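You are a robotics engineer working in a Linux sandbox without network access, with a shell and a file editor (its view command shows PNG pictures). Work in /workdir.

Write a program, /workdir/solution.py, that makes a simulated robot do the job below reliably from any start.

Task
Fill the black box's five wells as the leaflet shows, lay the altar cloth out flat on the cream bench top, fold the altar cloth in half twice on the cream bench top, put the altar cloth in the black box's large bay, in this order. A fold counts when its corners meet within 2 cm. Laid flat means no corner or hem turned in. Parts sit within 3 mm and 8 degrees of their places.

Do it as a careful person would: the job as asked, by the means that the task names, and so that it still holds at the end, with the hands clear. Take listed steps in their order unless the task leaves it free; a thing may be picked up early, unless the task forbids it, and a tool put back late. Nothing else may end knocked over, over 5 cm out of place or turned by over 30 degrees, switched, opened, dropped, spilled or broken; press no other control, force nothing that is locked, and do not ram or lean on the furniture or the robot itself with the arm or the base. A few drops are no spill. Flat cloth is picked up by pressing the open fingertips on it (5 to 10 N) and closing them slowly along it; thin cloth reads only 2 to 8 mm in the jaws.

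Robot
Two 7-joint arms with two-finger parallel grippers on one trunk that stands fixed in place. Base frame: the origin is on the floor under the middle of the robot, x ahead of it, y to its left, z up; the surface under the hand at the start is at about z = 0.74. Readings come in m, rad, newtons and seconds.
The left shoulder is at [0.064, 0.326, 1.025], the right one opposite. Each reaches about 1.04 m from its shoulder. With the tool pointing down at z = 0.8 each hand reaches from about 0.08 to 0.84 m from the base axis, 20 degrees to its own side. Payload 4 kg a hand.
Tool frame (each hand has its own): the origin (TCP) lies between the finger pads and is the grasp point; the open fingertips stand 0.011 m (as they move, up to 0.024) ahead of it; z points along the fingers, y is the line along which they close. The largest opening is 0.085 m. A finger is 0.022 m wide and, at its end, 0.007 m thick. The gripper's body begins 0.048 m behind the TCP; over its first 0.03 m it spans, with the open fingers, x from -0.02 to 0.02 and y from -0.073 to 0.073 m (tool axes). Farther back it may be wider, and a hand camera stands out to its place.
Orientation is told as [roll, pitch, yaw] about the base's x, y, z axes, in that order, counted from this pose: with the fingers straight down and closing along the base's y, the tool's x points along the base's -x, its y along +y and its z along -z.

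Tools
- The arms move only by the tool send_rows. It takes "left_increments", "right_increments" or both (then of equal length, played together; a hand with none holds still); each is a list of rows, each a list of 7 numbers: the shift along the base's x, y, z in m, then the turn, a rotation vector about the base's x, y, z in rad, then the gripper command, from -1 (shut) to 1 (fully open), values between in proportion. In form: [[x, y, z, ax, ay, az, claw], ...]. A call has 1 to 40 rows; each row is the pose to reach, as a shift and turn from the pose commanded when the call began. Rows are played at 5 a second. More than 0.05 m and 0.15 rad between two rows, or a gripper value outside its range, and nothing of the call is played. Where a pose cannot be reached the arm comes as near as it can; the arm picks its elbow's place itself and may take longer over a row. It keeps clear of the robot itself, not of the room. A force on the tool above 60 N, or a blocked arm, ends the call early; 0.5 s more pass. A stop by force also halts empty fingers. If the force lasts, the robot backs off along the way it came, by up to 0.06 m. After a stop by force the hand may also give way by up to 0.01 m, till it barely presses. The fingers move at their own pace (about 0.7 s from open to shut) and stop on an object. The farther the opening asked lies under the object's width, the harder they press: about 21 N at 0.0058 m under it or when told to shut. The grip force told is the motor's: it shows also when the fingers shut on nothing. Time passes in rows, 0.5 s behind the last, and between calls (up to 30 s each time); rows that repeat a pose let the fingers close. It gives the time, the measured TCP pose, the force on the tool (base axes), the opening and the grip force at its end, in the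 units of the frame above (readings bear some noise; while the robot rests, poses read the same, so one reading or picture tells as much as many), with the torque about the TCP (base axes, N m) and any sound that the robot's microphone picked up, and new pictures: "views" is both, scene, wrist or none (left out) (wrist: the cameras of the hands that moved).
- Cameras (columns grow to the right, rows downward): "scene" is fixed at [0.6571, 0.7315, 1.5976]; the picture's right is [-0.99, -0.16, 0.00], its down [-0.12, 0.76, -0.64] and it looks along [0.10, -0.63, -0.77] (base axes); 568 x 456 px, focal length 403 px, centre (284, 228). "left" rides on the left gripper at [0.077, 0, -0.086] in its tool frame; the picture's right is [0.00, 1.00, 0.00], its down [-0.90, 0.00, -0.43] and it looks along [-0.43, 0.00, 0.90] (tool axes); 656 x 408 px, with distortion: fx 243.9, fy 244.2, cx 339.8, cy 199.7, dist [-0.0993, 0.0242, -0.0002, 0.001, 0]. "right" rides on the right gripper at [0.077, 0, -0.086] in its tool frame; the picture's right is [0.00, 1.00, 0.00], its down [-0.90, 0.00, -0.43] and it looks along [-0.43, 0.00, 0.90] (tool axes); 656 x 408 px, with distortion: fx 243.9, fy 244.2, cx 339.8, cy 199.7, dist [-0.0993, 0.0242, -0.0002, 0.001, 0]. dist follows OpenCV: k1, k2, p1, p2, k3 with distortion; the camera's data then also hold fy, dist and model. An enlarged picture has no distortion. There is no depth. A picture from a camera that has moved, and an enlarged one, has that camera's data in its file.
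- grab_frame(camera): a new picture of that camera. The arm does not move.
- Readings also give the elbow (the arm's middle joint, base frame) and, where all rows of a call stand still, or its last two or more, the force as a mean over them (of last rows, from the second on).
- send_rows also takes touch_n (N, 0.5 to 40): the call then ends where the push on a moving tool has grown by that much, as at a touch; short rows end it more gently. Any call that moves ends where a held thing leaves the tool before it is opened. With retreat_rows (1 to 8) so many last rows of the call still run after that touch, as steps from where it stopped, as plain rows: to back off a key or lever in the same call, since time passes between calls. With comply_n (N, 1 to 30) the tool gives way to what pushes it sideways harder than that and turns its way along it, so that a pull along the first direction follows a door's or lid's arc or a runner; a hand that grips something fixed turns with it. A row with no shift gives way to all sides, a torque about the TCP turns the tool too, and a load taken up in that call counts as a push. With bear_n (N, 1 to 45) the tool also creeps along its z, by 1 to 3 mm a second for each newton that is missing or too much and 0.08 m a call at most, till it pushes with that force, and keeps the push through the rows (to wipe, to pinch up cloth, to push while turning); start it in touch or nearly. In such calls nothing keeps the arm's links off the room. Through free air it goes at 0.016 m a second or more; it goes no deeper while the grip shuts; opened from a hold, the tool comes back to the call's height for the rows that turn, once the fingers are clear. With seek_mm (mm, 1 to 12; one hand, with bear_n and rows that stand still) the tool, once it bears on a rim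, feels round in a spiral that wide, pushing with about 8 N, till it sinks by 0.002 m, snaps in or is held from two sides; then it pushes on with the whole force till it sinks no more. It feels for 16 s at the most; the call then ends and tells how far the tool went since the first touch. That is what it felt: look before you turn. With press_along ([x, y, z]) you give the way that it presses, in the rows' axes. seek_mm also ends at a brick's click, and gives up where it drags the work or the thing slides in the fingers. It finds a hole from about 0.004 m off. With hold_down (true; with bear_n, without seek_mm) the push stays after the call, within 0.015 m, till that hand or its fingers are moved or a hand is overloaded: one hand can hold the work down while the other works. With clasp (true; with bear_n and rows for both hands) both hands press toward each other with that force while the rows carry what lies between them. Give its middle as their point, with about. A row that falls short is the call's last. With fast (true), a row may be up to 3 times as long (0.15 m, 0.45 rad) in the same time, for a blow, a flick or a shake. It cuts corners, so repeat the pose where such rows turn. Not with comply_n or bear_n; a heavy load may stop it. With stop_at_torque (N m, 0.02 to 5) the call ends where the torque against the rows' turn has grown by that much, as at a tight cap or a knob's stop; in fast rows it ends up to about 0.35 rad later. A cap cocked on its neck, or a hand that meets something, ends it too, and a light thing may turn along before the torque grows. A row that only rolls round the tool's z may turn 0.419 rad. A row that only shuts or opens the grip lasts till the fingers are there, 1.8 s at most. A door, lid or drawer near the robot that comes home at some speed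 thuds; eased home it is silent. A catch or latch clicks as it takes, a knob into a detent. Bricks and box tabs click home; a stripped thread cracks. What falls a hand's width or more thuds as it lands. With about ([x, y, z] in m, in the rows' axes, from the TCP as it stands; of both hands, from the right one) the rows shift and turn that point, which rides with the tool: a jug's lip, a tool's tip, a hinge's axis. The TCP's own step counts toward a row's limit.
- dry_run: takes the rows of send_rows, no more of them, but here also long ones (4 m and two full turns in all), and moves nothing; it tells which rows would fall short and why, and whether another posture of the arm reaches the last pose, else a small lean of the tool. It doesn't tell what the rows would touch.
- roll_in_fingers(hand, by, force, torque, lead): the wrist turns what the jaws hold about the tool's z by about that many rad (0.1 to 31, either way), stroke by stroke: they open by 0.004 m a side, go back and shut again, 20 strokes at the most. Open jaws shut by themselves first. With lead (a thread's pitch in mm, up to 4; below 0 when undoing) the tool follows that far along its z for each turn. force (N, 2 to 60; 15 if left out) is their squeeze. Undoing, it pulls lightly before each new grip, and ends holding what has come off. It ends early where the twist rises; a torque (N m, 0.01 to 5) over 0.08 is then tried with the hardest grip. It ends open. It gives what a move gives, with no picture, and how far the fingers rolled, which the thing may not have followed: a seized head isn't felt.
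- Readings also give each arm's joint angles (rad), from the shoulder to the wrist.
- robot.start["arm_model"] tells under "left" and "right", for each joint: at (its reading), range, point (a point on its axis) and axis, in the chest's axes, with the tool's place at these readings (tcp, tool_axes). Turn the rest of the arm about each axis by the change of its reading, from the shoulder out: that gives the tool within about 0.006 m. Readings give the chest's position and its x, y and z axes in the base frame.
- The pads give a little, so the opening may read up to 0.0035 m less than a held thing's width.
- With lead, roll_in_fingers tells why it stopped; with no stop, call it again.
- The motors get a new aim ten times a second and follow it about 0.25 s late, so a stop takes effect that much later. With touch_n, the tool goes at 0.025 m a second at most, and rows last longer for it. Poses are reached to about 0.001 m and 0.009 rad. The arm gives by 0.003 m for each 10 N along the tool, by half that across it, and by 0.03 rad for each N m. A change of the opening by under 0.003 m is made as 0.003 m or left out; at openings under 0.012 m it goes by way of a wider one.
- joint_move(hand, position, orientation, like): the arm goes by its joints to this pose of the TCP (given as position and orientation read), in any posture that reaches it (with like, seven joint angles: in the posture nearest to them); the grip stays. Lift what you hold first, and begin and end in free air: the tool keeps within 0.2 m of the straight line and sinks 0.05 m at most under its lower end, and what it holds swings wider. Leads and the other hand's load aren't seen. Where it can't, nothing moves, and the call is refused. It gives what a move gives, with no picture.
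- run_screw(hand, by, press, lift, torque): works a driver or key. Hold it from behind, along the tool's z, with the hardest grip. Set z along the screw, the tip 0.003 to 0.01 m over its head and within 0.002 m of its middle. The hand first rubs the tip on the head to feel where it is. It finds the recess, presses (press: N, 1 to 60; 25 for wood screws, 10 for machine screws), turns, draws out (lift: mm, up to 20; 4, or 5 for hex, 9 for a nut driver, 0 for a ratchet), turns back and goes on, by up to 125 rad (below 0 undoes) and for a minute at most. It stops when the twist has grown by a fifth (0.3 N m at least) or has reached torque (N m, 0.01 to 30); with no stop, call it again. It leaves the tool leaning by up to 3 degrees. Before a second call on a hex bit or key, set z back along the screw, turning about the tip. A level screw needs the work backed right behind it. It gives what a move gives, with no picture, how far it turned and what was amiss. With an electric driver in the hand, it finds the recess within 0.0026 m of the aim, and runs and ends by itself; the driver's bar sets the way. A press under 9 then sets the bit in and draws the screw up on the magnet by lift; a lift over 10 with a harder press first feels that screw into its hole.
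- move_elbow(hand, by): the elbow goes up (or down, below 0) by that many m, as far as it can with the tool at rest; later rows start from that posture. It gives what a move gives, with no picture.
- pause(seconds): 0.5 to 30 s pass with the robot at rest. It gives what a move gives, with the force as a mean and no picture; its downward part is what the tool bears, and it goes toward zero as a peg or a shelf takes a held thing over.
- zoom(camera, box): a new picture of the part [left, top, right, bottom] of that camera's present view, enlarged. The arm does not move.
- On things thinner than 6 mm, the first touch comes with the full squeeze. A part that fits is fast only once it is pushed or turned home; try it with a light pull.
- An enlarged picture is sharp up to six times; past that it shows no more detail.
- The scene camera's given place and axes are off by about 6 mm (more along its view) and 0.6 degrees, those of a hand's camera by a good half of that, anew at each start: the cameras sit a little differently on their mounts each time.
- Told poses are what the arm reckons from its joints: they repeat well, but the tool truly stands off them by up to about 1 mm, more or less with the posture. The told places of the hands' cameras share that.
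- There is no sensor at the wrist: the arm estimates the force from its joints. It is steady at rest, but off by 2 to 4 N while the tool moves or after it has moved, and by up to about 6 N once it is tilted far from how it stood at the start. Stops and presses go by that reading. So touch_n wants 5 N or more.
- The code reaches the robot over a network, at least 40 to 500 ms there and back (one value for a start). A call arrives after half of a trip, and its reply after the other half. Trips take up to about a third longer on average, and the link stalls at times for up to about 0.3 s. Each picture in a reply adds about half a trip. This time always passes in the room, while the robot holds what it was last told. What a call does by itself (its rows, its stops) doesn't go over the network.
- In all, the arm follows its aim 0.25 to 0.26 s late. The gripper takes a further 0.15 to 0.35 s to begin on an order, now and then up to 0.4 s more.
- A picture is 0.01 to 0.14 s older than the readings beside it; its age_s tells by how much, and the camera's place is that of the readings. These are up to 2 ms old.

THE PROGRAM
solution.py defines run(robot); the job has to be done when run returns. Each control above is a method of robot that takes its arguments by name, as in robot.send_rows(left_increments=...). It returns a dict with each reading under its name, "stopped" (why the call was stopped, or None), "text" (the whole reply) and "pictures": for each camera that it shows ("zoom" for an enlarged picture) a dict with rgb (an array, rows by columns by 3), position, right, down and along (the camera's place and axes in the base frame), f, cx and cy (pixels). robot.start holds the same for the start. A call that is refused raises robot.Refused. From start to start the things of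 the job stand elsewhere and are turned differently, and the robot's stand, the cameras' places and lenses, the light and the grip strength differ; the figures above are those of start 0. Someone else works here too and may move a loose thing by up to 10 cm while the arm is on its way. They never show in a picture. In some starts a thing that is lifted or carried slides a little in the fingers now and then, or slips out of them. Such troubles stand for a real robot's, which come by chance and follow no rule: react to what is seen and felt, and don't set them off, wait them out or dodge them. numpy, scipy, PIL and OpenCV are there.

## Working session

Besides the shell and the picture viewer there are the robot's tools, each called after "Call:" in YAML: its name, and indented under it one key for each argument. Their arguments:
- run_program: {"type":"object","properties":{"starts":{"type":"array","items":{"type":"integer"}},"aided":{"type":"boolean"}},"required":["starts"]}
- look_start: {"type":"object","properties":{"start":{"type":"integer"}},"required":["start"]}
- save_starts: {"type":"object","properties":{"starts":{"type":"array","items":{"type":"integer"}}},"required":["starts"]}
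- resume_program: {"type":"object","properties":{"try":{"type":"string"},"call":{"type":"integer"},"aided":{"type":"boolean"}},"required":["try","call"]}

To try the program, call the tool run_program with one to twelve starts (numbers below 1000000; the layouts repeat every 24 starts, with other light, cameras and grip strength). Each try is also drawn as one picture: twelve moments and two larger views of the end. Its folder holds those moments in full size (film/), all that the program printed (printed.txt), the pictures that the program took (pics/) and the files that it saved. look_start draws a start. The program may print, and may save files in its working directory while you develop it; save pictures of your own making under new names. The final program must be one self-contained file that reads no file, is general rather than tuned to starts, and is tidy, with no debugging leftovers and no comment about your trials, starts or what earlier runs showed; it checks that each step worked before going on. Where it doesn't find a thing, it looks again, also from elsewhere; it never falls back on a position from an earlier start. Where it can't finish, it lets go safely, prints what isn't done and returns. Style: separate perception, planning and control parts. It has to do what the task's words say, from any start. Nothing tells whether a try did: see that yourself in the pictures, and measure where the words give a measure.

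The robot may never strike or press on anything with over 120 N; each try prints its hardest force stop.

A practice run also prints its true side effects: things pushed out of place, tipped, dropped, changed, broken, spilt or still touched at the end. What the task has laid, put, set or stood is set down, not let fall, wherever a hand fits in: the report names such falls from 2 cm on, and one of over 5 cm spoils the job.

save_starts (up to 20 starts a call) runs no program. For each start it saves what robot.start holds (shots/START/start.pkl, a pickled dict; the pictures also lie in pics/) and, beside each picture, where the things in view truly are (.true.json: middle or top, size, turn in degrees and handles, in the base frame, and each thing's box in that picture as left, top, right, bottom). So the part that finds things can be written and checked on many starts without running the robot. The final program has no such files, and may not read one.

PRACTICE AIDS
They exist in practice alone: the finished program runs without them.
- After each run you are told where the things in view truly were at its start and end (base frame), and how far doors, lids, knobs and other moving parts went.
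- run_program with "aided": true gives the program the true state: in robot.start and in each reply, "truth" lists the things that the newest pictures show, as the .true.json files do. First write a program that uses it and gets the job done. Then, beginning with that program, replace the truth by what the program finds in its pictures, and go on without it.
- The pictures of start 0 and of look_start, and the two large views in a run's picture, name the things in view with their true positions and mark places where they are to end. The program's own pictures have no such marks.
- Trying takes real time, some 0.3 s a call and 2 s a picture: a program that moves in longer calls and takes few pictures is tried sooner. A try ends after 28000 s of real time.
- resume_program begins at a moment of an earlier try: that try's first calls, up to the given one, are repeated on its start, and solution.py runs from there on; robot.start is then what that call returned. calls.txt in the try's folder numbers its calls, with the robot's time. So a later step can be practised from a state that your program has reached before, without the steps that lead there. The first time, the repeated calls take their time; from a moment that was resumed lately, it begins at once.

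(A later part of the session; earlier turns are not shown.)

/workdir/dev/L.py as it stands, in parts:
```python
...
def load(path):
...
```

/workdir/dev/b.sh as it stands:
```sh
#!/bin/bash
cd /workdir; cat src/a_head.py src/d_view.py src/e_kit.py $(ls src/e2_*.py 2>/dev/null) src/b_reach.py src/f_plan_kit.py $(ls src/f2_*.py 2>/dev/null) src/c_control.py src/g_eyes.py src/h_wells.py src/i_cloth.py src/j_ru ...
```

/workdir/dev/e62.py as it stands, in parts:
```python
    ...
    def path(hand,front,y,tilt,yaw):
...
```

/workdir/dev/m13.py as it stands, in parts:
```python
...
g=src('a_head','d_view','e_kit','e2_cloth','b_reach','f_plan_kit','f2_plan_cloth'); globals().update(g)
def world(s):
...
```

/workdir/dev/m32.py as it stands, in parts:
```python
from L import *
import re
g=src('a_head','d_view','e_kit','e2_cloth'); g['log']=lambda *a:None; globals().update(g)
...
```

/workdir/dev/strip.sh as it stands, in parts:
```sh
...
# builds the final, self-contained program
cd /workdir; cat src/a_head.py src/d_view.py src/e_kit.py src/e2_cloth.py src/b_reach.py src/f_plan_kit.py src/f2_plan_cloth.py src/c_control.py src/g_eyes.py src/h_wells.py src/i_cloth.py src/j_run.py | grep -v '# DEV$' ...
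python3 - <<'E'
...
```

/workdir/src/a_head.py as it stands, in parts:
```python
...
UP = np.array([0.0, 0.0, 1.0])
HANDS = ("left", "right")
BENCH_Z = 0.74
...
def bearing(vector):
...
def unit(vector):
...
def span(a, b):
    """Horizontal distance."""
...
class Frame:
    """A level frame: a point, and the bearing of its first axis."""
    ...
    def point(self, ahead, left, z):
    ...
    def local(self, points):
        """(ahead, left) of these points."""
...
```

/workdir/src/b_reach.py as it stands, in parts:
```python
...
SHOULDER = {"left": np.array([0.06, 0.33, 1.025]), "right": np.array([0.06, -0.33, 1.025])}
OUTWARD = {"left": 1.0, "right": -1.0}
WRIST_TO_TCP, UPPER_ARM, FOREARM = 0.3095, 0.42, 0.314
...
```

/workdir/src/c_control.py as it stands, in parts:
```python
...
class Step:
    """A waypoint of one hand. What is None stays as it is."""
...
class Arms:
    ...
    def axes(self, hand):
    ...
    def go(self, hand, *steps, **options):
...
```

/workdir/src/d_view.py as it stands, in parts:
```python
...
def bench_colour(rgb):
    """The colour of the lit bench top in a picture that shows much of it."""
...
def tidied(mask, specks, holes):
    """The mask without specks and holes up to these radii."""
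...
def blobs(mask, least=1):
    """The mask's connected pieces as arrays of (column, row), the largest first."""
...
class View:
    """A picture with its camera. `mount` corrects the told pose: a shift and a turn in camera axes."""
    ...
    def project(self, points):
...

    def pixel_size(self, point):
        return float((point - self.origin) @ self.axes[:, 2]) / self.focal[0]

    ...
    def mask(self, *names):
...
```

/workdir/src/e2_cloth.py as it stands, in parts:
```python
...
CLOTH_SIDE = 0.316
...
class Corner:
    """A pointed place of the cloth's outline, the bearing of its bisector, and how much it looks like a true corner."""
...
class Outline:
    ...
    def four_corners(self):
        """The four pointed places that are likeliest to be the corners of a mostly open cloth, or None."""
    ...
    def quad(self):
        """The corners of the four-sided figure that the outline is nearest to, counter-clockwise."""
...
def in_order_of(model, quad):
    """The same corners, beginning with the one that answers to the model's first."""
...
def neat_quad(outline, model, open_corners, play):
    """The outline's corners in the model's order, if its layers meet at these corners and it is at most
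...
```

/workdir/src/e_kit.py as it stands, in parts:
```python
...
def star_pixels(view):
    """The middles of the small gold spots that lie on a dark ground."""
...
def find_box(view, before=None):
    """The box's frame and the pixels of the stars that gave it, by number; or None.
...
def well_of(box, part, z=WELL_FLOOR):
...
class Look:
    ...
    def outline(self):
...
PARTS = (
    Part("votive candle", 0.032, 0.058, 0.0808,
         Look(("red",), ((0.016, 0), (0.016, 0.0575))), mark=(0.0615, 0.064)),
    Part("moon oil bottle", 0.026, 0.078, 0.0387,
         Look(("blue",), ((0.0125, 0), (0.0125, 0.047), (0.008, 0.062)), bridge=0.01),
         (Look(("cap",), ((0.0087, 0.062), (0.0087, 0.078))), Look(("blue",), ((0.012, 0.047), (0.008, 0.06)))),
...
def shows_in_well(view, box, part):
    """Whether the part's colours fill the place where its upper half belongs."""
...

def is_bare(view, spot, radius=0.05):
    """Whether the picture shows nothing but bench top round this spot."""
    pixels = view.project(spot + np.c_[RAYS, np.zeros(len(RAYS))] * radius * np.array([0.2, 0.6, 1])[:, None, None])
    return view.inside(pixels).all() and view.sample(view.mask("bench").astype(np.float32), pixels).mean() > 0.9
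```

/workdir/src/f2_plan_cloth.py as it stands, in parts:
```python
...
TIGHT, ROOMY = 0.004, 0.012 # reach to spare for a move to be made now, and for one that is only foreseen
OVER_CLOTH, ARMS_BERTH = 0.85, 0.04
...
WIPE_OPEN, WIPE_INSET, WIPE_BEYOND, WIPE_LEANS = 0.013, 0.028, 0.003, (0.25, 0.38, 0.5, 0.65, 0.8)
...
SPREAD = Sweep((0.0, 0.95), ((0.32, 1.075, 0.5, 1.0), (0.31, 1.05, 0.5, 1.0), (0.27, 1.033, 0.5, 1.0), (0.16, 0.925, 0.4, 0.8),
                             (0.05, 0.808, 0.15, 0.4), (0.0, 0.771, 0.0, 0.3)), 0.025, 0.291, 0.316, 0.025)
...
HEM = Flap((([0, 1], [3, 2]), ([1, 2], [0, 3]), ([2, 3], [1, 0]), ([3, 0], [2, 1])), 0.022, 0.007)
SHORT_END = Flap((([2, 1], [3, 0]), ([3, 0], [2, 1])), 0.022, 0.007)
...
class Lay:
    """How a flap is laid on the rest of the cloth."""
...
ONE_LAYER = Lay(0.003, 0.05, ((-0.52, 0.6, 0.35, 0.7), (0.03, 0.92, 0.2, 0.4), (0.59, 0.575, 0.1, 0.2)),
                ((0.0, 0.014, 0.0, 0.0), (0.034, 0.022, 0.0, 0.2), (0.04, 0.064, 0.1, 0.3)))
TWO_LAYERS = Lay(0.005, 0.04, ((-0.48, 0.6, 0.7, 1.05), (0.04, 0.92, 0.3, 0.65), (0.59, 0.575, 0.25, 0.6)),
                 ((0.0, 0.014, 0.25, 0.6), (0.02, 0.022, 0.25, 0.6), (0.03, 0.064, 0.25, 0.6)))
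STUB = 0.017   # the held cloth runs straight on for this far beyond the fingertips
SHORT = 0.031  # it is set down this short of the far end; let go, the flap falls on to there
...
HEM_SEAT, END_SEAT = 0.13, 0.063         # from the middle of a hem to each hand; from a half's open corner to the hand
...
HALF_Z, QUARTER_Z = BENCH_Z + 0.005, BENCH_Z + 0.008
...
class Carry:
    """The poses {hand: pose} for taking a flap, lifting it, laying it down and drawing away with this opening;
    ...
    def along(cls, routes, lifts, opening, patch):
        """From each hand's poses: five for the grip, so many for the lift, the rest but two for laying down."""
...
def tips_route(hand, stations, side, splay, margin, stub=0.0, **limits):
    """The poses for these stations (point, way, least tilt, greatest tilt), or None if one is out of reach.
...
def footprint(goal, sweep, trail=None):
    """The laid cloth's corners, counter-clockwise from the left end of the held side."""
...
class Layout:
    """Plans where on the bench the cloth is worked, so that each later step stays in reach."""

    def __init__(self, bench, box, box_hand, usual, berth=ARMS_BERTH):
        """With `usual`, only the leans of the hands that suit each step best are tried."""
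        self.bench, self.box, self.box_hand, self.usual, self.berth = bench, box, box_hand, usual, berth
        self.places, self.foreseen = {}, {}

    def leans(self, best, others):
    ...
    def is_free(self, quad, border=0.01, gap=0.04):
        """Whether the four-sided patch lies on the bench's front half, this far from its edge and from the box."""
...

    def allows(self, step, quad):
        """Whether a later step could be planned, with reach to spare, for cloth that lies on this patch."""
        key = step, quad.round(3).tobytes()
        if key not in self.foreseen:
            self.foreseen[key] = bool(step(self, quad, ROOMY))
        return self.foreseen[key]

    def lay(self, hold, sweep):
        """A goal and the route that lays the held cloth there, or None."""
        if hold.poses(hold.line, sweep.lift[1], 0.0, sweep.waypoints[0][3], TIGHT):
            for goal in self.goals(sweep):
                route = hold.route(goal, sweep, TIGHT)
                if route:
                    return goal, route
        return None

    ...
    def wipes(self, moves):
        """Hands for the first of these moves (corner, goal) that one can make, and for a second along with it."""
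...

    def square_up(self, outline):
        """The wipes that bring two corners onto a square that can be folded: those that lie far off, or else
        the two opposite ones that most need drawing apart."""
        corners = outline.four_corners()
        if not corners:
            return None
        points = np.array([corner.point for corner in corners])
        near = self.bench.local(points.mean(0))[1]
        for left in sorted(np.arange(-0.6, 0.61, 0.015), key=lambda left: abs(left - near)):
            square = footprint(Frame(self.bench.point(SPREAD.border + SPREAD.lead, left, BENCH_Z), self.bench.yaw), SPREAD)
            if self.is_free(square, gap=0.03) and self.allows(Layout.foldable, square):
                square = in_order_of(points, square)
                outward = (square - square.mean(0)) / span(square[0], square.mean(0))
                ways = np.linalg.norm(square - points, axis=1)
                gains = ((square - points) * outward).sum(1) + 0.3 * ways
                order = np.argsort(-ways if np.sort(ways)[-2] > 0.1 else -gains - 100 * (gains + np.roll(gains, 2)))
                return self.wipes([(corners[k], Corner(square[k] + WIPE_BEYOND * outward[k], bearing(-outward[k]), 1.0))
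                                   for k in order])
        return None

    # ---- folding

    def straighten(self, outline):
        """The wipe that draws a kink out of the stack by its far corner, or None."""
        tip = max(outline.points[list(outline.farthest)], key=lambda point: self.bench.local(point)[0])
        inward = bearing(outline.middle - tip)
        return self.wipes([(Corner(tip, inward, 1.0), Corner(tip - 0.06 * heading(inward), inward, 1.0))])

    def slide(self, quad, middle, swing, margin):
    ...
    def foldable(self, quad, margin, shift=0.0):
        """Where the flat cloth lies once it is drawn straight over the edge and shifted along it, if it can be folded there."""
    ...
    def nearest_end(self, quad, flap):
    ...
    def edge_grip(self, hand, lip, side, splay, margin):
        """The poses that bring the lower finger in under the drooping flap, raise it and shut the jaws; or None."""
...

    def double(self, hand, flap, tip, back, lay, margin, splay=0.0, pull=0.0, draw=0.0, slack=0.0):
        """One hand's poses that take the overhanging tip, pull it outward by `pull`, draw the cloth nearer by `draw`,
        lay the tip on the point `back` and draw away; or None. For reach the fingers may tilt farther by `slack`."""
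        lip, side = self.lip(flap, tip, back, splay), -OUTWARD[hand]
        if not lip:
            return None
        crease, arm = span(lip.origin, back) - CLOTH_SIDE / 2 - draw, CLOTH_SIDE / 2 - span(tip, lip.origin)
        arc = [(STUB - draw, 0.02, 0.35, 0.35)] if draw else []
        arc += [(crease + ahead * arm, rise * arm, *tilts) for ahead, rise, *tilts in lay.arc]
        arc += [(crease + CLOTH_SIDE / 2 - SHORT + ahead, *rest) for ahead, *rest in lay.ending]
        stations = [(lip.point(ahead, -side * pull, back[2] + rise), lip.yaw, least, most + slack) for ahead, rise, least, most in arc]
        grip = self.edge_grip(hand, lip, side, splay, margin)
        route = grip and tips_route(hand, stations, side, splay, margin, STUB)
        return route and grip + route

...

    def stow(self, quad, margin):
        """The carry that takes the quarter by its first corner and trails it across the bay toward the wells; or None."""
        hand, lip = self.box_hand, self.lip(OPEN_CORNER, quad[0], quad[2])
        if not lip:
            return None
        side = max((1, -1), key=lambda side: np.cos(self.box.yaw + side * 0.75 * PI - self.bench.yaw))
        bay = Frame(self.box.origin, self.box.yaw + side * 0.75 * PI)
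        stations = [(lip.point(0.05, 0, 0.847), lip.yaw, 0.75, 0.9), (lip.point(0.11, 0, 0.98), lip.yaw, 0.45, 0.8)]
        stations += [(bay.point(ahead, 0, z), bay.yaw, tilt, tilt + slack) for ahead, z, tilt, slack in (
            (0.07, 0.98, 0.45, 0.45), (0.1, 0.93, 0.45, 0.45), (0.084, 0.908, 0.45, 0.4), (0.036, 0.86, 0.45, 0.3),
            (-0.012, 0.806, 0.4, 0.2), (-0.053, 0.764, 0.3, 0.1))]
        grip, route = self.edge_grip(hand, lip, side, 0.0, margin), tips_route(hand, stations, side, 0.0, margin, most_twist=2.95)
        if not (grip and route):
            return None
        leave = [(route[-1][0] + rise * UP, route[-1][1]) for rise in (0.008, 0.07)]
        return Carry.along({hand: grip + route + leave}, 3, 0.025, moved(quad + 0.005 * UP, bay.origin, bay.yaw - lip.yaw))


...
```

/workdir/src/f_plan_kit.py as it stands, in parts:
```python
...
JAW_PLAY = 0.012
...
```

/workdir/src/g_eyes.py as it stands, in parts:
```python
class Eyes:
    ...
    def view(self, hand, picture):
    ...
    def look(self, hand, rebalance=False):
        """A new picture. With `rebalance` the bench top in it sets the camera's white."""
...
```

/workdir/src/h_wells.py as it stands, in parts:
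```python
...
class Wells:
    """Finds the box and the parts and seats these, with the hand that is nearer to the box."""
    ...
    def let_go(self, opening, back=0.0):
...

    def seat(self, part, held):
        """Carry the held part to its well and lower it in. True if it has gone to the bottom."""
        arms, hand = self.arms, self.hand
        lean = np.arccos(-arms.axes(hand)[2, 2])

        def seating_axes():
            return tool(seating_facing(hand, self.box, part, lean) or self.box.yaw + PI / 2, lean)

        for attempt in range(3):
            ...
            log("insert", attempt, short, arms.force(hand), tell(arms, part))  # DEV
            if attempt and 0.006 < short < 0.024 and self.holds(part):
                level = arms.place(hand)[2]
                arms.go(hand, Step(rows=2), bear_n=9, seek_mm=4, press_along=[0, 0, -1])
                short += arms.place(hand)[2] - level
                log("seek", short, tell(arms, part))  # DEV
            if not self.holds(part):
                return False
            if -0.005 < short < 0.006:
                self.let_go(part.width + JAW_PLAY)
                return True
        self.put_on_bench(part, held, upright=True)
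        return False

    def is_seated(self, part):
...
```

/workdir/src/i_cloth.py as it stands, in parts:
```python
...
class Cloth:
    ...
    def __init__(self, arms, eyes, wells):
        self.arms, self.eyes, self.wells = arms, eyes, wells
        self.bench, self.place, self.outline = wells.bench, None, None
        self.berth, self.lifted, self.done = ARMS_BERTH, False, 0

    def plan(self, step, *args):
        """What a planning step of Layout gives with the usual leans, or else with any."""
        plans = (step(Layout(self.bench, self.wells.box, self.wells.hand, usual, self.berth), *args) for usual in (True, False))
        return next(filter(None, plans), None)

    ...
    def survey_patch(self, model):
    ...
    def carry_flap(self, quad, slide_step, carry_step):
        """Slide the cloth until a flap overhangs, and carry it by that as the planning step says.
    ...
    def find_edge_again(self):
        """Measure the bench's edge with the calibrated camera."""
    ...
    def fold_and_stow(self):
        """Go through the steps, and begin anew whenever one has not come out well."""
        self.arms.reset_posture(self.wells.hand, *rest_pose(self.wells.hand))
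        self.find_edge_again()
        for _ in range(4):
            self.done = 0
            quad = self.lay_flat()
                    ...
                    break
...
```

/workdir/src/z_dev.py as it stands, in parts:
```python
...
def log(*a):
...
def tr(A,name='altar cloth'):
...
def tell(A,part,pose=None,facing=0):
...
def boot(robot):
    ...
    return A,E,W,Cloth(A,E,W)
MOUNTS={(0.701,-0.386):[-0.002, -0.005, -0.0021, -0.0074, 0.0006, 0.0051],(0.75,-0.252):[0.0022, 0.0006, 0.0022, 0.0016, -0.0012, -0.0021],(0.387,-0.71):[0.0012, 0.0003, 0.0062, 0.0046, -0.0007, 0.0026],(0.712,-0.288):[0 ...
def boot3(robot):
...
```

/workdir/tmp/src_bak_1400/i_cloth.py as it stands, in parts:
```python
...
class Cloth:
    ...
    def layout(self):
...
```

View /workdir/tmp/a.png

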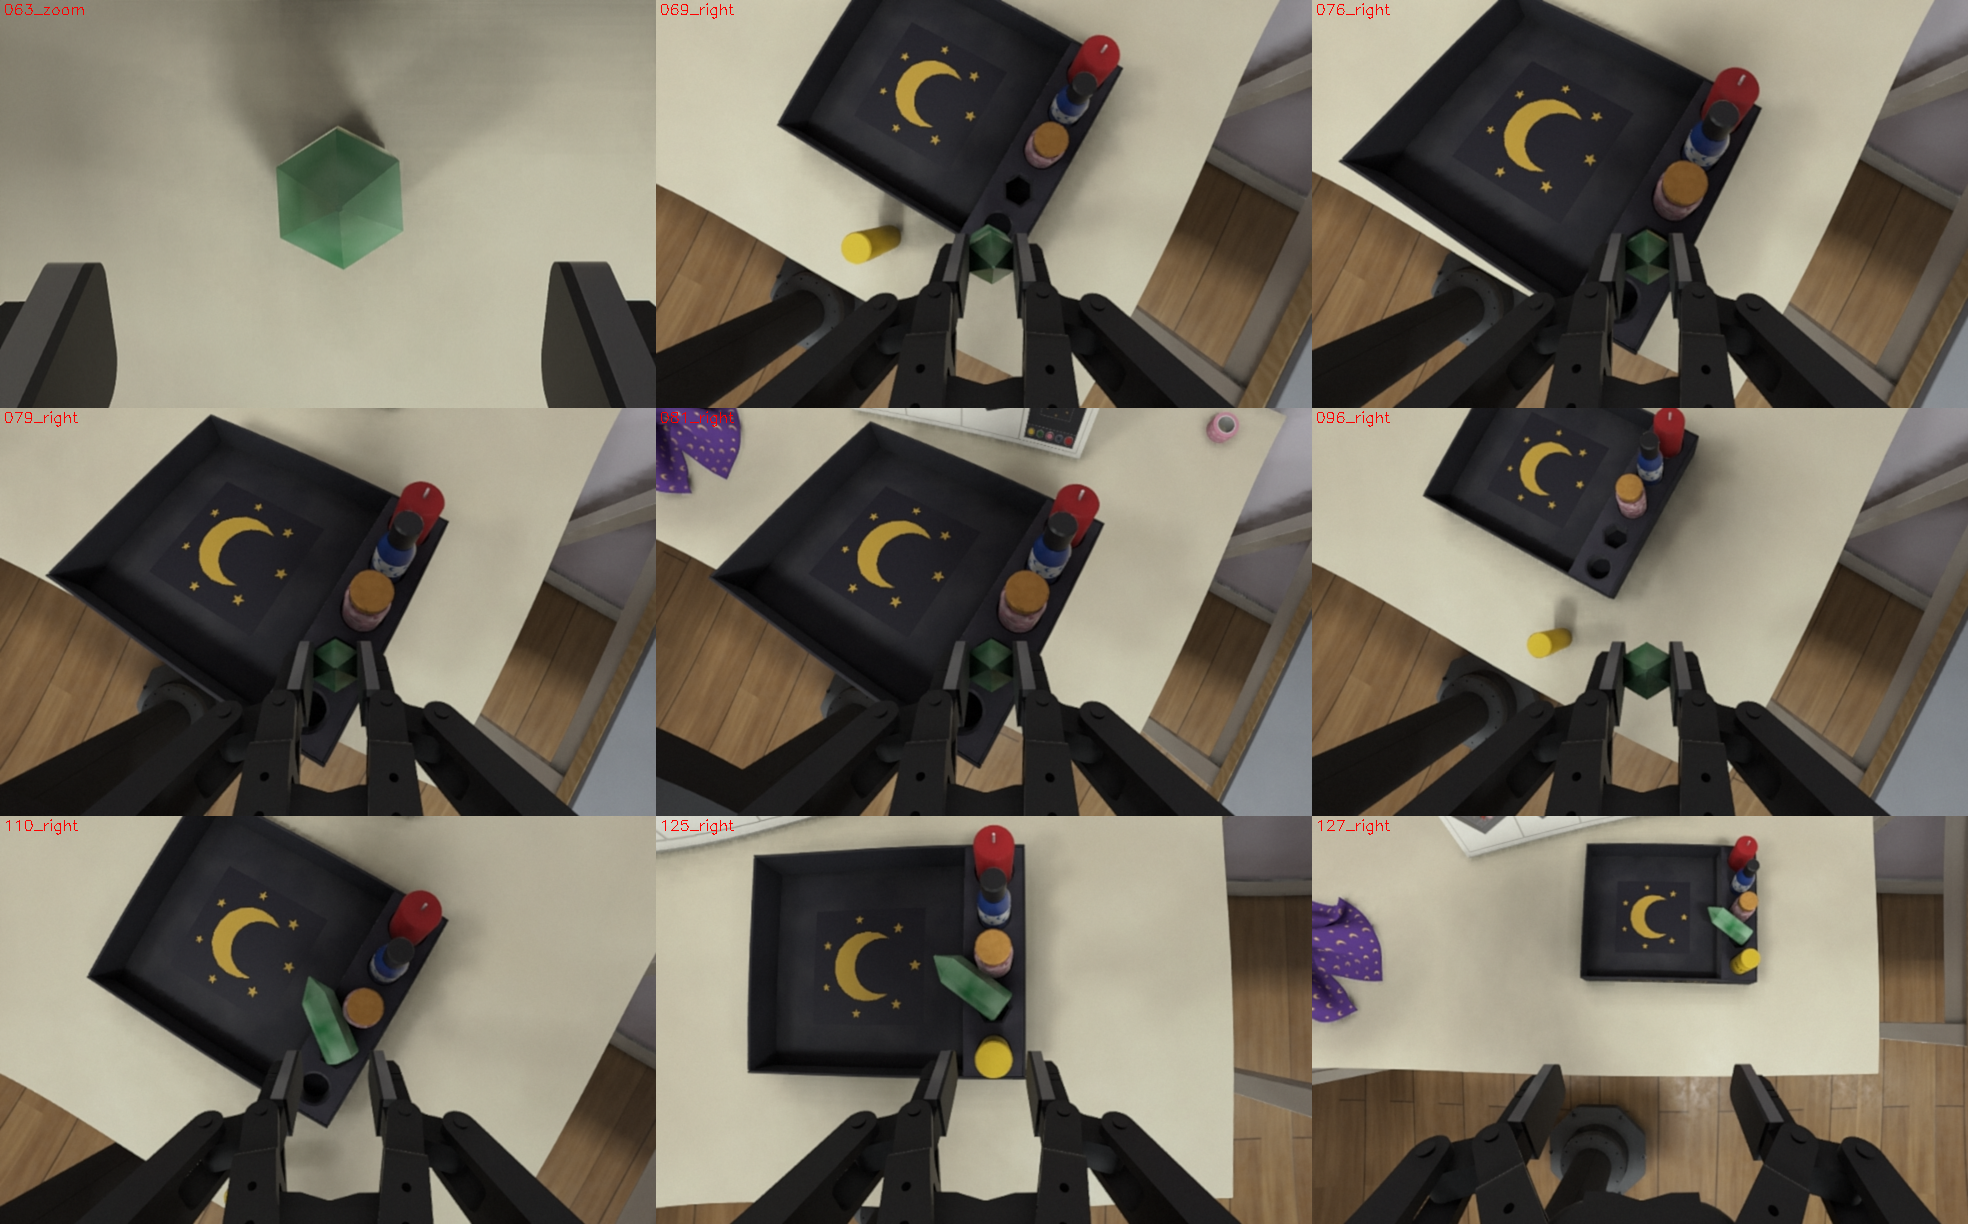

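```bash
cd /workdir && sed -n 140,340p src/e_kit.py
```

```text
def well_of(box, part, z=WELL_FLOOR):
    return box.point(WELL_ROW, part.well, z)


def ground_at(box, point):
    """The height of what a part would rest on there."""
    if box_clearance(box, point) > 0:
        return BENCH_Z
    if any(span(point, well_of(box, part)) < 0.008 for part in PARTS):
        return WELL_FLOOR
    return EMBLEM_Z if box.local(point)[0] < BAY_HALF else BOX_TOP


@dataclass(frozen=True)
class Look:
    """A piece of a part that stands out by its colours, as (radius, height) rings.
    Gaps in it up to twice `bridge` are closed."""
    colours: tuple
    rings: tuple
    sides: int = 24
    bridge: float = 0.002

    def outline(self):
        angles = (np.arange(self.sides) + 0.5) * 2 * PI / self.sides
        return np.array([[r * np.sin(a), r * np.cos(a), z] for r, z in self.rings for a in angles])

    @property
    def middle(self):
        return (self.rings[0][1] + self.rings[-1][1]) / 2


@dataclass(frozen=True)
class Part:
    """A part of the kit. `well` is its well's place along the row, `body` how it looks from the side,
    `tops` how from above, and `mark` the heights between which it has a pattern, or the colour of its first
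    top, that its other end lacks."""
    name: str
    width: float
    height: float
    well: float
    body: Look
    tops: tuple = ()
    mark: tuple = (0.0, 0.0)

    @property
    def prism(self):
        return self.body.sides == 6


# In the order of the leaflet's steps.
PARTS = (
    Part("votive candle", 0.032, 0.058, 0.0808,
         Look(("red",), ((0.016, 0), (0.016, 0.0575))), mark=(0.0615, 0.064)),
    Part("moon oil bottle", 0.026, 0.078, 0.0387,
         Look(("blue",), ((0.0125, 0), (0.0125, 0.047), (0.008, 0.062)), bridge=0.01),
         (Look(("cap",), ((0.0087, 0.062), (0.0087, 0.078))), Look(("blue",), ((0.012, 0.047), (0.008, 0.06)))),
         (0.036, 0.046)),
    Part("rose salt jar", 0.030, 0.062, -0.0024,
         Look(("pink", "cork"), ((0.0147, 0), (0.0147, 0.048), (0.0128, 0.062))),
         (Look(("cork",), ((0.0115, 0.051), (0.0128, 0.062))),), (0.054, 0.06)),
    Part("jade point", 0.024, 0.072, -0.0433,
         Look(("green",), ((0.0137, 0), (0.0137, 0.054), (0, 0.072)), sides=6)),
    Part("incense tube", 0.026, 0.065, -0.0824,
         Look(("yellow",), ((0.0128, 0), (0.0128, 0.065))), mark=(0.039, 0.058)),
)
RAYS = np.array([[np.cos(a), np.sin(a)] for a in np.arange(32) * PI / 16])


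@dataclass
class Pose:
    """Where a part is: the middle of its foot, and its axes with the third toward its top.
    The second axis stands square to two of a prism's faces."""
    foot: np.ndarray
    axes: np.ndarray
    misfit: float = 0.0

    @property
    def upright(self):
        return self.axes[2, 2] > 0.9

    def along(self, height):
        return self.foot + height * self.axes[:, 2]

    def held_at(self, at, axes):
        """This pose in the frame of a tool."""
        return Pose(axes.T @ (self.foot - at), axes.T @ self.axes)

    def carried_to(self, at, axes):
        """This pose, given in a tool's frame, in the base frame."""
        return Pose(at + axes @ self.foot, axes @ self.axes)


def look_blobs(view, look, near):
    """The pixel groups that have the look's colours and could be it by their size, if it is about as
    far off as the point `near`."""
    size = max(view.pixel_size(near), 5e-5)
    mask = tidied(view.mask(*look.colours), max(1, 0.001 / size), 0)
    return [own for piece in blobs(tidied(mask, 0, look.bridge / size), 6e-5 / size ** 2)
            for own in [piece[mask[tuple(piece.T[::-1])]]] if 6e-5 < len(own) * size ** 2 < 6e-3]


def nearest_blob(view, look, point):
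    pixel = view.project(point)
    return min(look_blobs(view, look, point), default=None,
               key=lambda piece: np.linalg.norm(piece.mean(0) - pixel) * view.pixel_size(point) - 0.3 * np.sqrt(
                   len(piece)) * view.pixel_size(point))


def fit_outline(sights, look, pose_of, guess, prior=lambda x: []):
    """Fit pose_of(x) so that the look's outline touches the piece of each (view, piece) from all sides."""
    middle = pose_of(np.asarray(guess, float)).along(look.middle)
    extents = [(view, (piece @ RAYS.T).max(0) + 0.5, view.pixel_size(middle)) for view, piece in sights]

    def misfits(x):
        pose = pose_of(x[:-1])
        points = pose.foot + look.outline @ pose.axes.T
        gaps = [(extent - (view.project(points) @ RAYS.T).max(0)) * size - x[-1] for view, extent, size in extents]
        return np.r_[np.concatenate(gaps), x[-1], prior(x[:-1])]

    fit = least_squares(misfits, [*guess, 0], loss="soft_l1", f_scale=0.0004, x_scale=0.001, max_nfev=40)
    pose = pose_of(fit.x[:-1])
    blur = 1.5 * extents[0][2]
    pose.misfit = float(np.mean(np.abs(fit.fun[:len(RAYS) * len(sights)])) + max(abs(fit.x[-1]) - blur, 0) / 2)
    return pose


def fit_standing(view, look, piece, box):
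    ground = BENCH_Z
    for _ in range(2):
        middle = view.on_level(piece.mean(0), ground + look.middle)
        ground = ground_at(box, middle)
    prism = look.sides == 6
    return min((fit_outline([(view, piece)], look,
                            lambda x: Pose(at_height(x, ground), turn(UP * (yaw + 30 * x[2] * prism))), [*middle[:2], 0])
                for yaw in ((0, 0.35, 0.7) if prism else (0,))), key=lambda pose: pose.misfit)


def fit_lying(sights, part, box):
    """The two best poses of a fallen part, one for each way round. Several views also tell how it is propped."""
    view, piece = sights[0]
    points = view.on_level(piece[::max(1, len(piece) // 400)], BENCH_Z + part.width / 2)
    middle = points.mean(0)
    level = min(ground_at(box, middle), BOX_TOP) + part.width / 2
    way = bearing(np.linalg.svd(points - middle, full_matrices=False)[2][0])
    free, poses = len(sights) > 1, []
    for yaw in (way, way + PI):
        def pose_of(x):
            axes = turn(UP * (yaw + 30 * x[2])) @ turn([0, PI / 2 - 30 * x[4] * free, 0]) @ turn(UP * PI / 2)
            return Pose(at_height(x, level + x[3] * free) - part.body.middle * axes[:, 2], axes)

        poses.append(fit_outline(sights, part.body, pose_of, [*middle[:2], 0, 0, 0], lambda x: 0.03 * x[3:]))
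    return sorted(poses, key=lambda pose: pose.misfit)


def mark_strength(view, part, pose):
    """How clearly the picture has the part's mark where this pose would have it."""
    toward = unit(view.origin - pose.along(part.mark[0]))
    across = unit(np.cross(toward, pose.axes[:, 2]))
    radius = part.width / 2 if part.mark[0] < part.height else 0.0
    patch = np.array([[pose.along(h) + across * s + toward * 0.9 * radius for h in np.linspace(*part.mark, 24)]
                      for s in np.linspace(-1, 1, 24) * max(0.5 * radius, 0.003)])
    if "cork" in part.body.colours:
        return float(view.sample(view.mask("cork").astype(np.float32), view.project(patch)).mean())
    grey = view.rgb.astype(np.float32).mean(-1)
    fine, coarse = (cv2.GaussianBlur(grey, (0, 0), width / view.pixel_size(pose.foot)) for width in (0.0004, 0.001))
    return float(np.abs(view.sample(fine - coarse, view.project(patch))).mean())


def find_fallen(views, part, near, box):
    """The pose of a part that lies near this point, from close views; or None."""
    sights = [(view, piece) for view in views for piece in [nearest_blob(view, part.body, near)] if piece is not None]
    if not sights:
        return None
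    poses = fit_lying(sights, part, box)
    if poses[1].misfit < poses[0].misfit + 0.0004 and part.mark[1]:
        poses.sort(key=lambda pose: -sum(mark_strength(view, part, pose) for view, _ in sights))
    return poses[0] if poses[0].misfit < 0.002 else None


def on_bench(view, piece):
    """Whether the pixel group has the bench top or what lies on it round about, and not the floor."""
    middle, reach = piece.mean(0), 4 + 1.2 * np.ptp(piece, axis=0).max() / 2
    ring = middle + reach * RAYS
    ring = ring[view.inside(ring)]
    return len(ring) > 8 and view.sample(view.mask("bench", "cap", "purple").astype(np.float32), ring[None]).mean() > 0.3


def find_part(view, part, near, box, fallen=True):
    """The poses that the part could be in by this picture, the best fit first."""
    poses = []
    for look in part.tops or (part.body,):
        poses += [fit_standing(view, look, piece, box)
                  for piece in look_blobs(view, look, at_height(near, BENCH_Z + look.middle)) if on_bench(view, piece)]
    if fallen:
        poses += [fit_lying([(view, piece)], part, box)[0]
                  for piece in look_blobs(view, part.body, at_height(near, BENCH_Z + 0.015)) if on_bench(view, piece)]
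    return sorted(poses, key=lambda pose: pose.misfit)


def shows_in_well(view, box, part):
```

```bash
cd /workdir && cat dev/L.py; cat > dev/m37.py <<'E'
from m13 import *
import re
def sil(view,points):
    place=np.zeros(view.rgb.shape[:2],np.uint8); cv2.fillConvexPoly(place,cv2.convexHull(view.project(points).round().astype(np.int32)),1); return place>0
R={p.name:[] for p in PARTS}
for d in sys.argv[1:]:
  for run in sorted(glob.glob(f'/workdir/runs/{d}')):
    m=re.search(r'calib \d+ (\[.*?\])',open(run+'/log.txt').read()); mount=np.array(eval(m.group(1)))
    fs=sorted(glob.glob(run+'/pics/*_right.png')); white=None
    for f in fs[1:18]:
        pic=load(f[:-4]); white=bench_colour(pic['rgb']) if white is None else white
        v=View(pic,mount,white); b=find_box(v)
        if not b: continue
        for part in PARTS:
            if shows_in_well(v,b[0],part):
                foot,rings=well_of(b[0],part),part.body.outline
                upper=sil(v,foot+np.maximum(rings,[-1,-1,0.03])); roomy=sil(v,foot+rings*[1.35,1.35,1.06])
                mk=tidied(v.mask(*part.body.colours),1,0)
                P=[q for q in blobs(mk) if upper[tuple(q.T[::-1])].any()]
                if P:
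                    P=np.vstack(P); R[part.name].append((round(1-roomy[tuple(P.T[::-1])].mean(),2),round(mk[upper].mean(),2),run.split('/')[-1]+'/'+os.path.basename(f)[:3]))
                else: R[part.name].append((9,0,run.split('/')[-1]+'/'+os.path.basename(f)[:3]))
for k,v in R.items(): print(k,len(v),[(float(a),float(b),c) for a,b,c in sorted(v)[::-1][:8]], 'least fill',[(float(b),c) for a,b,c in sorted(v,key=lambda x:x[1])[:3]])
E
cd dev; sed -i 's/^import re/import re,os/' m37.py; time python3 m37.py '107_*'
```

```text
import json,glob,os,sys,numpy as np,cv2
def src(*names):
    g={}
    code=''.join(open('/workdir/src/'+n+'.py').read() for n in names)
    exec(compile(code,'src','exec'),g); return g
def load(path):
    p=json.load(open(path+'.json')); p['rgb']=cv2.imread(path+'.png')[...,::-1].copy(); return p
def run(prefix): return sorted(glob.glob('/workdir/runs/%s*'%prefix))[-1]
votive candle 114 [(0.0, 0.99, '107_start9/057'), (0.0, 0.99, '107_start9/041'), (0.0, 0.99, '107_start7/062'), (0.0, 0.99, '107_start6/045'), (0.0, 0.99, '107_start40/046'), (0.0, 0.99, '107_start40/038'), (0.0, 0.99, '107_start4/045'), (0.0, 0.99, '107_start3/045')] least fill [(0.48, '107_start1/055'), (0.5, '107_start0/053'), (0.57, '107_start7/071')]
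moon oil bottle 106 [(0.0, 0.4, '107_start6/096'), (0.0, 0.39, '107_start5/053'), (0.0, 0.39, '107_start25/052'), (0.0, 0.39, '107_start1/055'), (0.0, 0.38, '107_start6/081'), (0.0, 0.38, '107_start5/092'), (0.0, 0.38, '107_start14/069'), (0.0, 0.38, '107_start14/053')] least fill [(0.07, '107_start14/061'), (0.08, '107_start16/062'), (0.08, '107_start3/045')]
rose salt jar 84 [(0.0, 1.0, '107_start16/130'), (0.0, 0.99, '107_start40/100'), (0.0, 0.95, '107_start40/111'), (0.0, 0.95, '107_start14/116'), (0.0, 0.93, '107_start40/071'), (0.0, 0.92, '107_start5/069'), (0.0, 0.92, '107_start16/087'), (0.0, 0.92, '107_start14/069')] least fill [(0.7, '107_start25/111'), (0.77, '107_start1/112'), (0.82, '107_start25/095')]
jade point 54 [(0.63, 0.76, '107_start3/110'), (0.59, 0.89, '107_start3/118'), (0.59, 0.85, '107_start3/125'), (0.0, 1.0, '107_start9/079'), (0.0, 1.0, '107_start40/111'), (0.0, 1.0, '107_start40/094'), (0.0, 1.0, '107_start40/086'), (0.0, 1.0, '107_start25/085')] least fill [(0.47, '107_start1/112'), (0.59, '107_start14/116'), (0.76, '107_start3/110')]
incense tube 40 [(0.82, 0.49, '107_start40/086'), (0.82, 0.46, '107_start25/085'), (0.82, 0.44, '107_start5/085'), (0.81, 0.49, '107_start16/117'), (0.81, 0.48, '107_start3/118'), (0.81, 0.45, '107_start7/123'), (0.81, 0.44, '107_start7/116'), (0.81, 0.44, '107_start1/087')] least fill [(0.44, '107_start1/087'), (0.44, '107_start5/085'), (0.44, '107_start7/116')]
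real	0m27.965s
user	0m25.867s
sys	0m1.761s
```

```bash
cd /workdir && python3 - <<'E'
p='src/e_kit.py'; s=open(p).read()
a=s.index('def shows_in_well('); b=s.index('def is_bare(')
s=s[:a]+'''def shows_in_well(view, box, part):
    """Whether the part's colours fill the place where its upper half belongs, and do not reach out of the part's outline."""
    foot, rings, mask = well_of(box, part), part.body.outline, tidied(view.mask(*part.body.colours), 1, 0)
    upper, roomy = view.silhouette(foot + np.maximum(rings, [-1, -1, 0.03])), view.silhouette(foot + rings * [1.35, 1.35, 1.06])
    pieces = [piece for piece in blobs(mask) if upper[tuple(piece.T[::-1])].any()]
    return (bool(pieces) and mask[upper].mean() > (0.02 if "blue" in part.body.colours else 0.35)
            and roomy[tuple(np.vstack(pieces).T[::-1])].mean() > 0.85)


def rides_along(before, after):
    """Whether the box's stars keep their places in these pictures, between which the hand has risen."""
    first, second = star_pixels(before), star_pixels(after)
    log("stars", len(first), len(second), len(first) and len(second) and np.linalg.norm(first[:, None] - second, axis=-1).min(1))  # DEV
    return min(len(first), len(second)) > 1 and np.median(np.linalg.norm(first[:, None] - second, axis=-1).min(1)) < 12


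'''+s[b:]
open(p,'w').write(s)
p='src/d_view.py'; s=open(p).read()
s=s.replace('''    def pixel_size(self, point):''','''    def silhouette(self, points):
        """The mask of what the hull of these points covers."""
        mask = np.zeros(self.rgb.shape[:2], np.uint8)
        return cv2.fillConvexPoly(mask, cv2.convexHull(self.project(points).round().astype(np.int32)), 1) > 0

    def pixel_size(self, point):''')
open(p,'w').write(s)
p='src/h_wells.py'; s=open(p).read()
s=s.replace('''    def seat(self, part, held):''','''    def is_wedged(self):
        """Whether the box comes along when the held part is raised a little. If so, both are set back."""
        low, before = self.arms.place(self.hand), self.eyes.look(self.hand)
        self.arms.go(self.hand, Step(low + 0.026 * UP, rows=3), Step())
        if not rides_along(before, self.eyes.look(self.hand)):
            return False
        self.arms.go(self.hand, Step(low - 0.008 * UP), touch_n=9)
        return True

    def seat(self, part, held):''')
s=s.replace("            if -0.005 < short < 0.006:\n","            if -0.005 < short < 0.006 or self.is_wedged():\n")
open(p,'w').write(s)
E
grep -n "calib" runs/107_start3/log.txt runs/107_start1/log.txt; cat > dev/e66.py <<'E'
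DEBUG=False; STOP=9; LOUD[0]=True
def run(robot):
    A,E,bench=boot(robot); W=Wells(A,E,bench); E.mount['right']=np.array(MNT); part=PARTS[3]; A.asked['right']=0.0
    W.seated=set(PARTS[:3]); W.box=Frame(np.array([0.7700075,-0.34899712,0.745]),-1.6210005)
    log(tell(A,part)); w=W.is_wedged(); log('wedged',w,tell(A,part),tr(A,'altar kit box'))
    if w: W.let_go(part.width+JAW_PLAY); log(W.is_seated(part),tell(A,part),tr(A,'altar kit box'))
E
M=$(grep calib runs/107_start3/log.txt | grep -o '\[[-0-9., e]*\]' | tail -1); echo "MNT=$M" >> dev/e66.py; tail -1 dev/e66.py; dev/b.sh e66
```

```text
runs/107_start3/log.txt:1:[ 26.8] calib 3 [0.0024, -0.0039, -0.0003, 0.0021, -0.0026, -0.0024] 0.0002
runs/107_start1/log.txt:1:[ 29.5] calib 3 [0.0004, -0.0026, -0.0021, -0.0004, -0.0055, -0.0064] 0.0002
MNT=[0.0024, -0.0039, -0.0003, 0.0021, -0.0026, -0.0024]
```

Call:
resume_program:
  try: "107_start3"
  call: 58
  aided: true

```text
start 3: the program ran to its end; ended at 113 s after 5 calls; force stops 0; side effects: none; picture: runs/108_start3/film.png
truly, at the start (base frame, m): altar kit box middle [0.769, -0.378, 0.757], turned -93.0 degrees; votive candle middle [0.592, -0.322, 0.769], turned -90.0 degrees; moon oil bottle middle [0.654, -0.118, 0.779], turned -130.0 degrees; rose salt jar middle [0.582, -0.438, 0.771], turned -107.0 degrees; jade point middle [0.616, -0.261, 0.776], turned -88.0 degrees; incense tube middle [0.617, -0.381, 0.772], turned -115.0 degrees; altar cloth middle [0.727, 0.349, 0.761], its own corners [[0.628, 0.423, 0.742], [0.646, 0.276, 0.741], [0.698, 0.228, 0.741], [0.849, 0.38, 0.741]], 33% lying open; cream bench top top [0.9, 0.05, 0.74], turned -180.0 degrees; black box's large bay top [0.77, -0.352, 0.744],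 turned 177.0 degrees
truly, at the end (base frame, m): altar kit box middle [0.766, -0.376, 0.757], turned -93.0 degrees; votive candle middle [0.841, -0.485, 0.781], turned -91.0 degrees; moon oil bottle middle [0.798, -0.482, 0.791], turned -129.0 degrees; rose salt jar middle [0.758, -0.48, 0.783], turned -107.0 degrees; jade point middle [0.716, -0.478, 0.788], turned -63.0 degrees; incense tube middle [0.617, -0.381, 0.772], turned -115.0 degrees; altar cloth middle [0.727, 0.349, 0.761], its own corners [[0.628, 0.423, 0.742], [0.646, 0.276, 0.741], [0.698, 0.228, 0.741], [0.849, 0.38, 0.741]], 33% lying open; cream bench top top [0.9, 0.05, 0.74], turned -180.0 degrees; black box's large bay top [0.767, -0.35, 0.744], turned 177.0 degrees
[110.5] TRUE [0.717, -0.479, 0.788] tilt 2 yaw -63.0 z [0.752, 0.825]
[112.4] stars 8 8 [9.6024, 13.3502, 12.2281, 17.13, 20.1237, 17.9029, 19.914, 29.672]
[112.4] wedged False TRUE [0.716, -0.478, 0.788] tilt 0 yaw -63.0 z [0.752, 0.824] {'name': 'altar kit box', 'centre': [0.766, -0.376, 0.757], 'size': [0.266, 0.214, 0.034], 'yaw': -93.0, 'tilt': 0, 'foot_top_z': [0.74, 0.774]}
```

```bash
cd /workdir && python3 - <<'E'
p='src/e_kit.py'; s=open(p).read()
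s=s.replace(".min(1)) < 12\n",".min(1)) < 13\n"); open(p,'w').write(s)
p='src/h_wells.py'; s=open(p).read()
s=s.replace("Step(low + 0.026 * UP, rows=3)","Step(low + 0.04 * UP, rows=4)"); open(p,'w').write(s)
p='src/f2_plan_cloth.py'; s=open(p).read()
s=s.replace('''    def __init__(self, bench, box, box_hand, usual, berth=ARMS_BERTH):
        """With `usual`, only the leans of the hands that suit each step best are tried."""
        self.bench, self.box, self.box_hand, self.usual, self.berth = bench, box, box_hand, usual, berth
''','''    def __init__(self, bench, box, box_hand, usual, berth=ARMS_BERTH, slack=0.0):
        """With `usual`, only the leans of the hands that suit each step best are tried.
        With `slack`, one hand may lay the hem down tilted so much more, and the other makes up for it."""
        self.bench, self.box, self.box_hand, self.usual, self.berth, self.slack = bench, box, box_hand, usual, berth, slack
''')
a=s.index('    def square_up('); b=s.index('    # ---- folding')
s=s[:a]+'''    def squares(self, near=0.0):
        """The places where the flat cloth can be folded, the nearest to this place along the edge first."""
        for left in sorted(np.arange(-0.6, 0.61, 0.015), key=lambda left: abs(left - near)):
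            square = footprint(Frame(self.bench.point(SPREAD.border + SPREAD.lead, left, BENCH_Z), self.bench.yaw), SPREAD)
            if self.is_free(square, gap=0.03) and self.foldable(square, ROOMY):
                yield square

    def square_up(self, outline):
        """The wipes that bring two corners onto a square that can be folded: those that lie far off, or else
        the two opposite ones that most need drawing apart."""
        corners = outline.four_corners()
        points = np.array([corner.point for corner in corners or ()])
        for square in self.squares(self.bench.local(points.mean(0))[1]) if corners else ():
            square = in_order_of(points, square)
            outward = (square - square.mean(0)) / span(square[0], square.mean(0))
            ways = np.linalg.norm(square - points, axis=1)
            gains = ((square - points) * outward).sum(1) + 0.3 * ways
            order = np.argsort(-ways if np.sort(ways)[-2] > 0.1 else -gains - 100 * (gains + np.roll(gains, 2)))
            return self.wipes([(corners[k], Corner(square[k] + WIPE_BEYOND * outward[k], bearing(-outward[k]), 1.0)) for k in order])
        return None

'''+s[b:]
a=s.index('    def allows('); b=s.index('    def lay(self, hold')
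s=s[:a]+s[b:]
s=s.replace("self.places, self.foreseen = {}, {}","self.places = {}")
a=s.index('    def double(self'); b=s.index('    def stow(self')
s=s[:a]+'''    def double(self, hand, flap, tip, back, lay, draw, margin, splay=0.0, pull=0.0):
        """One hand's poses that take the overhanging tip, pull it outward by `pull`, draw the cloth nearer by `draw`,
        lay the tip on the point `back` and draw away; or None."""
        lip, side, slack = self.lip(flap, tip, back, splay), -OUTWARD[hand], self.slack * (flap is HEM)
        if not lip:
            return None
        crease, arm = span(lip.origin, back) - CLOTH_SIDE / 2 - draw, CLOTH_SIDE / 2 - span(tip, lip.origin)
        arc = [(STUB - draw, 0.02, 0.35, 0.35)] + [(crease + ahead * arm, rise * arm, *tilts) for ahead, rise, *tilts in lay.arc]
        arc += [(crease + CLOTH_SIDE / 2 - SHORT + ahead, rise, least - 0.7 * slack, most) for ahead, rise, least, most in lay.ending]
        stations = [(lip.point(ahead, -side * pull, back[2] + rise), lip.yaw, least, most + slack) for ahead, rise, least, most in arc]
        grip = self.edge_grip(hand, lip, side, splay, margin)
        route = grip and tips_route(hand, stations, side, splay, margin, STUB)
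        return route and grip + route

    def first_fold(self, quad, margin):
        """The carry that lays the overhanging hem on the opposite one, or None. The crease joins the patch's first two corners."""
        hem, back = (quad[corners] for corners in self.nearest_end(quad, HEM))
        pull, splays = 0.003 + (CLOTH_SIDE - span(*hem)) / 2, self.leans((0.0, 0.1, 0.2, 0.3), (0.38, 0.45, 0.52, -0.15, -0.3))
        for draw in DRAWS[-1:] if self.slack else DRAWS:
            routes = {}
            for hand in HANDS:
                seats = [side.mean(0) + (OUTWARD[hand] * HEM_SEAT + aside) * unit(side[0] - side[1])
                         for side, aside in ((hem, 0.0), (back, ONE_LAYER.aside))]
                options = (self.double(hand, HEM, *seats, ONE_LAYER, draw, margin, OUTWARD[hand] * splay, pull) for splay in splays)
                routes[hand] = next(filter(None, options), None)
                if not routes[hand]:
                    break
            if all(routes.values()) and span(*(at - WRIST_TO_TCP * axes[:, 2] for (at, axes), *_ in routes.values())) > 0.14:
                patch = np.vstack([(hem + back) / 2, back[::-1]]) - draw * unit(back.mean(0) - hem.mean(0))
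                return Carry.along(routes, 3, ONE_LAYER.opening, patch + (HALF_Z - patch[0, 2]) * UP)
        return None

    def second_fold(self, quad, margin):
        """The carry that lays the half's overhanging end on its other one, or None. All layers end at the patch's first corner."""
        near, far = self.nearest_end(quad, SHORT_END)
        tip, back = (quad[k] + (END_SEAT - aside) * unit(quad[creased] - quad[k])
                     for (k, creased), aside in ((near, 0.0), (far, TWO_LAYERS.aside)))
        creased = (quad[[1, 3]] + quad[[0, 2]]) / 2
        patch = np.array([quad[3], quad[0], *creased] if 3 in far else [quad[2], *creased[::-1], quad[1]])
        for draw, hand in itertools.product(DRAWS, sorted(HANDS, key=lambda hand: span(tip, SHOULDER[hand]))):
            route = self.double(hand, SHORT_END, tip, back, TWO_LAYERS, draw, margin)
            if route:
                return Carry.along({hand: route}, 3, TWO_LAYERS.opening, patch + (QUARTER_Z - patch[0, 2]) * UP - draw * unit(back - tip))
        return None

'''+s[b:]
s=s.replace('''TWO_LAYERS = Lay(0.005, 0.04, ((-0.48, 0.6, 0.7, 1.05), (0.04, 0.92, 0.3, 0.65), (0.59, 0.575, 0.25, 0.6)),
                 ((0.0, 0.014, 0.25, 0.6), (0.02, 0.022, 0.25, 0.6), (0.03, 0.064, 0.25, 0.6)))
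''','''TWO_LAYERS = Lay(0.005, 0.04, ((-0.52, 0.6, 0.35, 0.7), (0.03, 0.92, 0.1, 0.3), (0.59, 0.575, -0.1, 0.0)),
                 ((0.0, 0.014, -0.1, -0.1), (0.02, 0.022, -0.1, 0.1), (0.03, 0.064, 0.0, 0.3)))
DRAWS = 0.06, 0.085, 0.11
''')
open(p,'w').write(s)
p='src/i_cloth.py'; s=open(p).read()
s=s.replace("self.berth, self.lifted, self.done = ARMS_BERTH, False, 0","self.berth, self.slack, self.lifted, self.done = ARMS_BERTH, 0.0, False, 0")
s=s.replace("usual, self.berth), *args) for usual in (True, False))","usual, self.berth, self.slack), *args)\n                 for usual in (True, False))")
s=s.replace('''        self.find_edge_again()
        for _ in range(4):''','''        self.find_edge_again()
        self.slack = 0.0 if self.plan(lambda layout: list(layout.squares())) else 0.55
        for _ in range(4):''')
open(p,'w').write(s)
p='src/z_dev.py'; s=open(p).read()
s=s.replace("MOUNTS={","MOUNTS={(0.777,-0.287):[0.0004, -0.0026, -0.0021, -0.0004, -0.0055, -0.0064],")
open(p,'w').write(s)
E
grep -n "edge" runs/107_start1/log.txt | cut -c1-250
cat > dev/e67.py <<'E'
CAP[0]=480; DEBUG=False; STOP=9; LOUD[0]=False
def variant():
    n=int(open('/workdir/tmp/var.txt').read()); open('/workdir/tmp/var.txt','w').write(str(n+1)); return n
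V=eval(open('/workdir/tmp/variants.txt').read())
def run(robot):
    global TWO_LAYERS, END_SEAT, DRAWS
    tilt,END_SEAT,push,aside,DRAWS=v=V[variant()]; print(v)
    TWO_LAYERS=Lay(aside,0.04,((-0.52,0.6,0.35,0.7),(0.03,0.92,tilt+0.2,tilt+0.4),(0.59,0.575,tilt,tilt+0.1)),((0.0,0.014,tilt,tilt),(push,0.022,tilt,tilt+0.3),(push+0.01,0.064,tilt+0.1,tilt+0.4)))
    A,E,W,C=boot3(robot); C.bench=BENCH
    q=np.array([C.bench.point(a,b,HALF_Z) for a,b in QUAD]); LOUD[0]=True
    p=C.carry_flap(q,Layout.slide_half,Layout.second_fold); print(p[:,:2].round(3).tolist())
    neat_quad(C.survey_patch(p),p,[0],0.014)
QUAD=[[0.2879, 0.1388], [-0.029, 0.1459], [-0.0298, -0.0105], [0.2874, -0.0169]]
E
python3 - <<'E'
import re
l=[l for l in open('/workdir/runs/107_start1/log.txt') if '] edge' in l][0]
m=re.findall(r'origin=\((\[.*?\])\), yaw=\((.*?)\)',l)[-1]
open('/workdir/dev/e67.py','a').write(f'BENCH=Frame(np.array({m[0]}),{m[1]})\n')
E
tail -1 dev/e67.py; echo 0 > tmp/var.txt; echo "[(0.0,0.063,0.02,0.005,(0.085,0.11)),(-0.15,0.063,0.02,0.005,(0.11,0.125)),(0.0,0.079,0.02,0.005,(0.085,0.11)),(-0.15,0.079,0.02,0.005,(0.11,0.125))]" > tmp/variants.txt; dev/b.sh e67
cat > dev/m38.py <<'E'
from m13 import *
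bench,box,c=world(1)
q=np.array([bench.point(a,b,0.745) for a,b in [[0.2879, 0.1388], [-0.029, 0.1459], [-0.0298, -0.0105], [0.2874, -0.0169]]])
for tilt,seat,push,aside,D in eval(open('/workdir/tmp/variants.txt').read()):
    g['TWO_LAYERS']=Lay(aside,0.04,((-0.52,0.6,0.35,0.7),(0.03,0.92,tilt+0.2,tilt+0.4),(0.59,0.575,tilt,tilt+0.1)),((0.0,0.014,tilt,tilt),(push,0.022,tilt,tilt+0.3),(push+0.01,0.064,tilt+0.1,tilt+0.4)))
    g['END_SEAT']=seat; g['DRAWS']=D
    C=Layout(bench,box,'right',True).second_fold(q,TIGHT); print(C and (list(C.grip[0]),C.patch[0].round(3)))
E
cd dev; python3 m38.py
```

```text
29:[163.7] edge Frame(origin=([5.40984998e-01, 1.68967881e-04, 0.00000000e+00]), yaw=(0.0003123337539122261)) Frame(origin=([ 0.53872333, -0.00189665,  0.        ]), yaw=(-0.0035206187693889333))
BENCH=Frame(np.array([ 0.53872333, -0.00189665,  0.        ]),-0.0035206187693889333)
(['left'], array([ 0.742, -0.014,  0.748]))
(['left'], array([ 0.702, -0.012,  0.748]))
(['left'], array([ 0.742, -0.014,  0.748]))
(['left'], array([ 0.702, -0.012,  0.748]))
```

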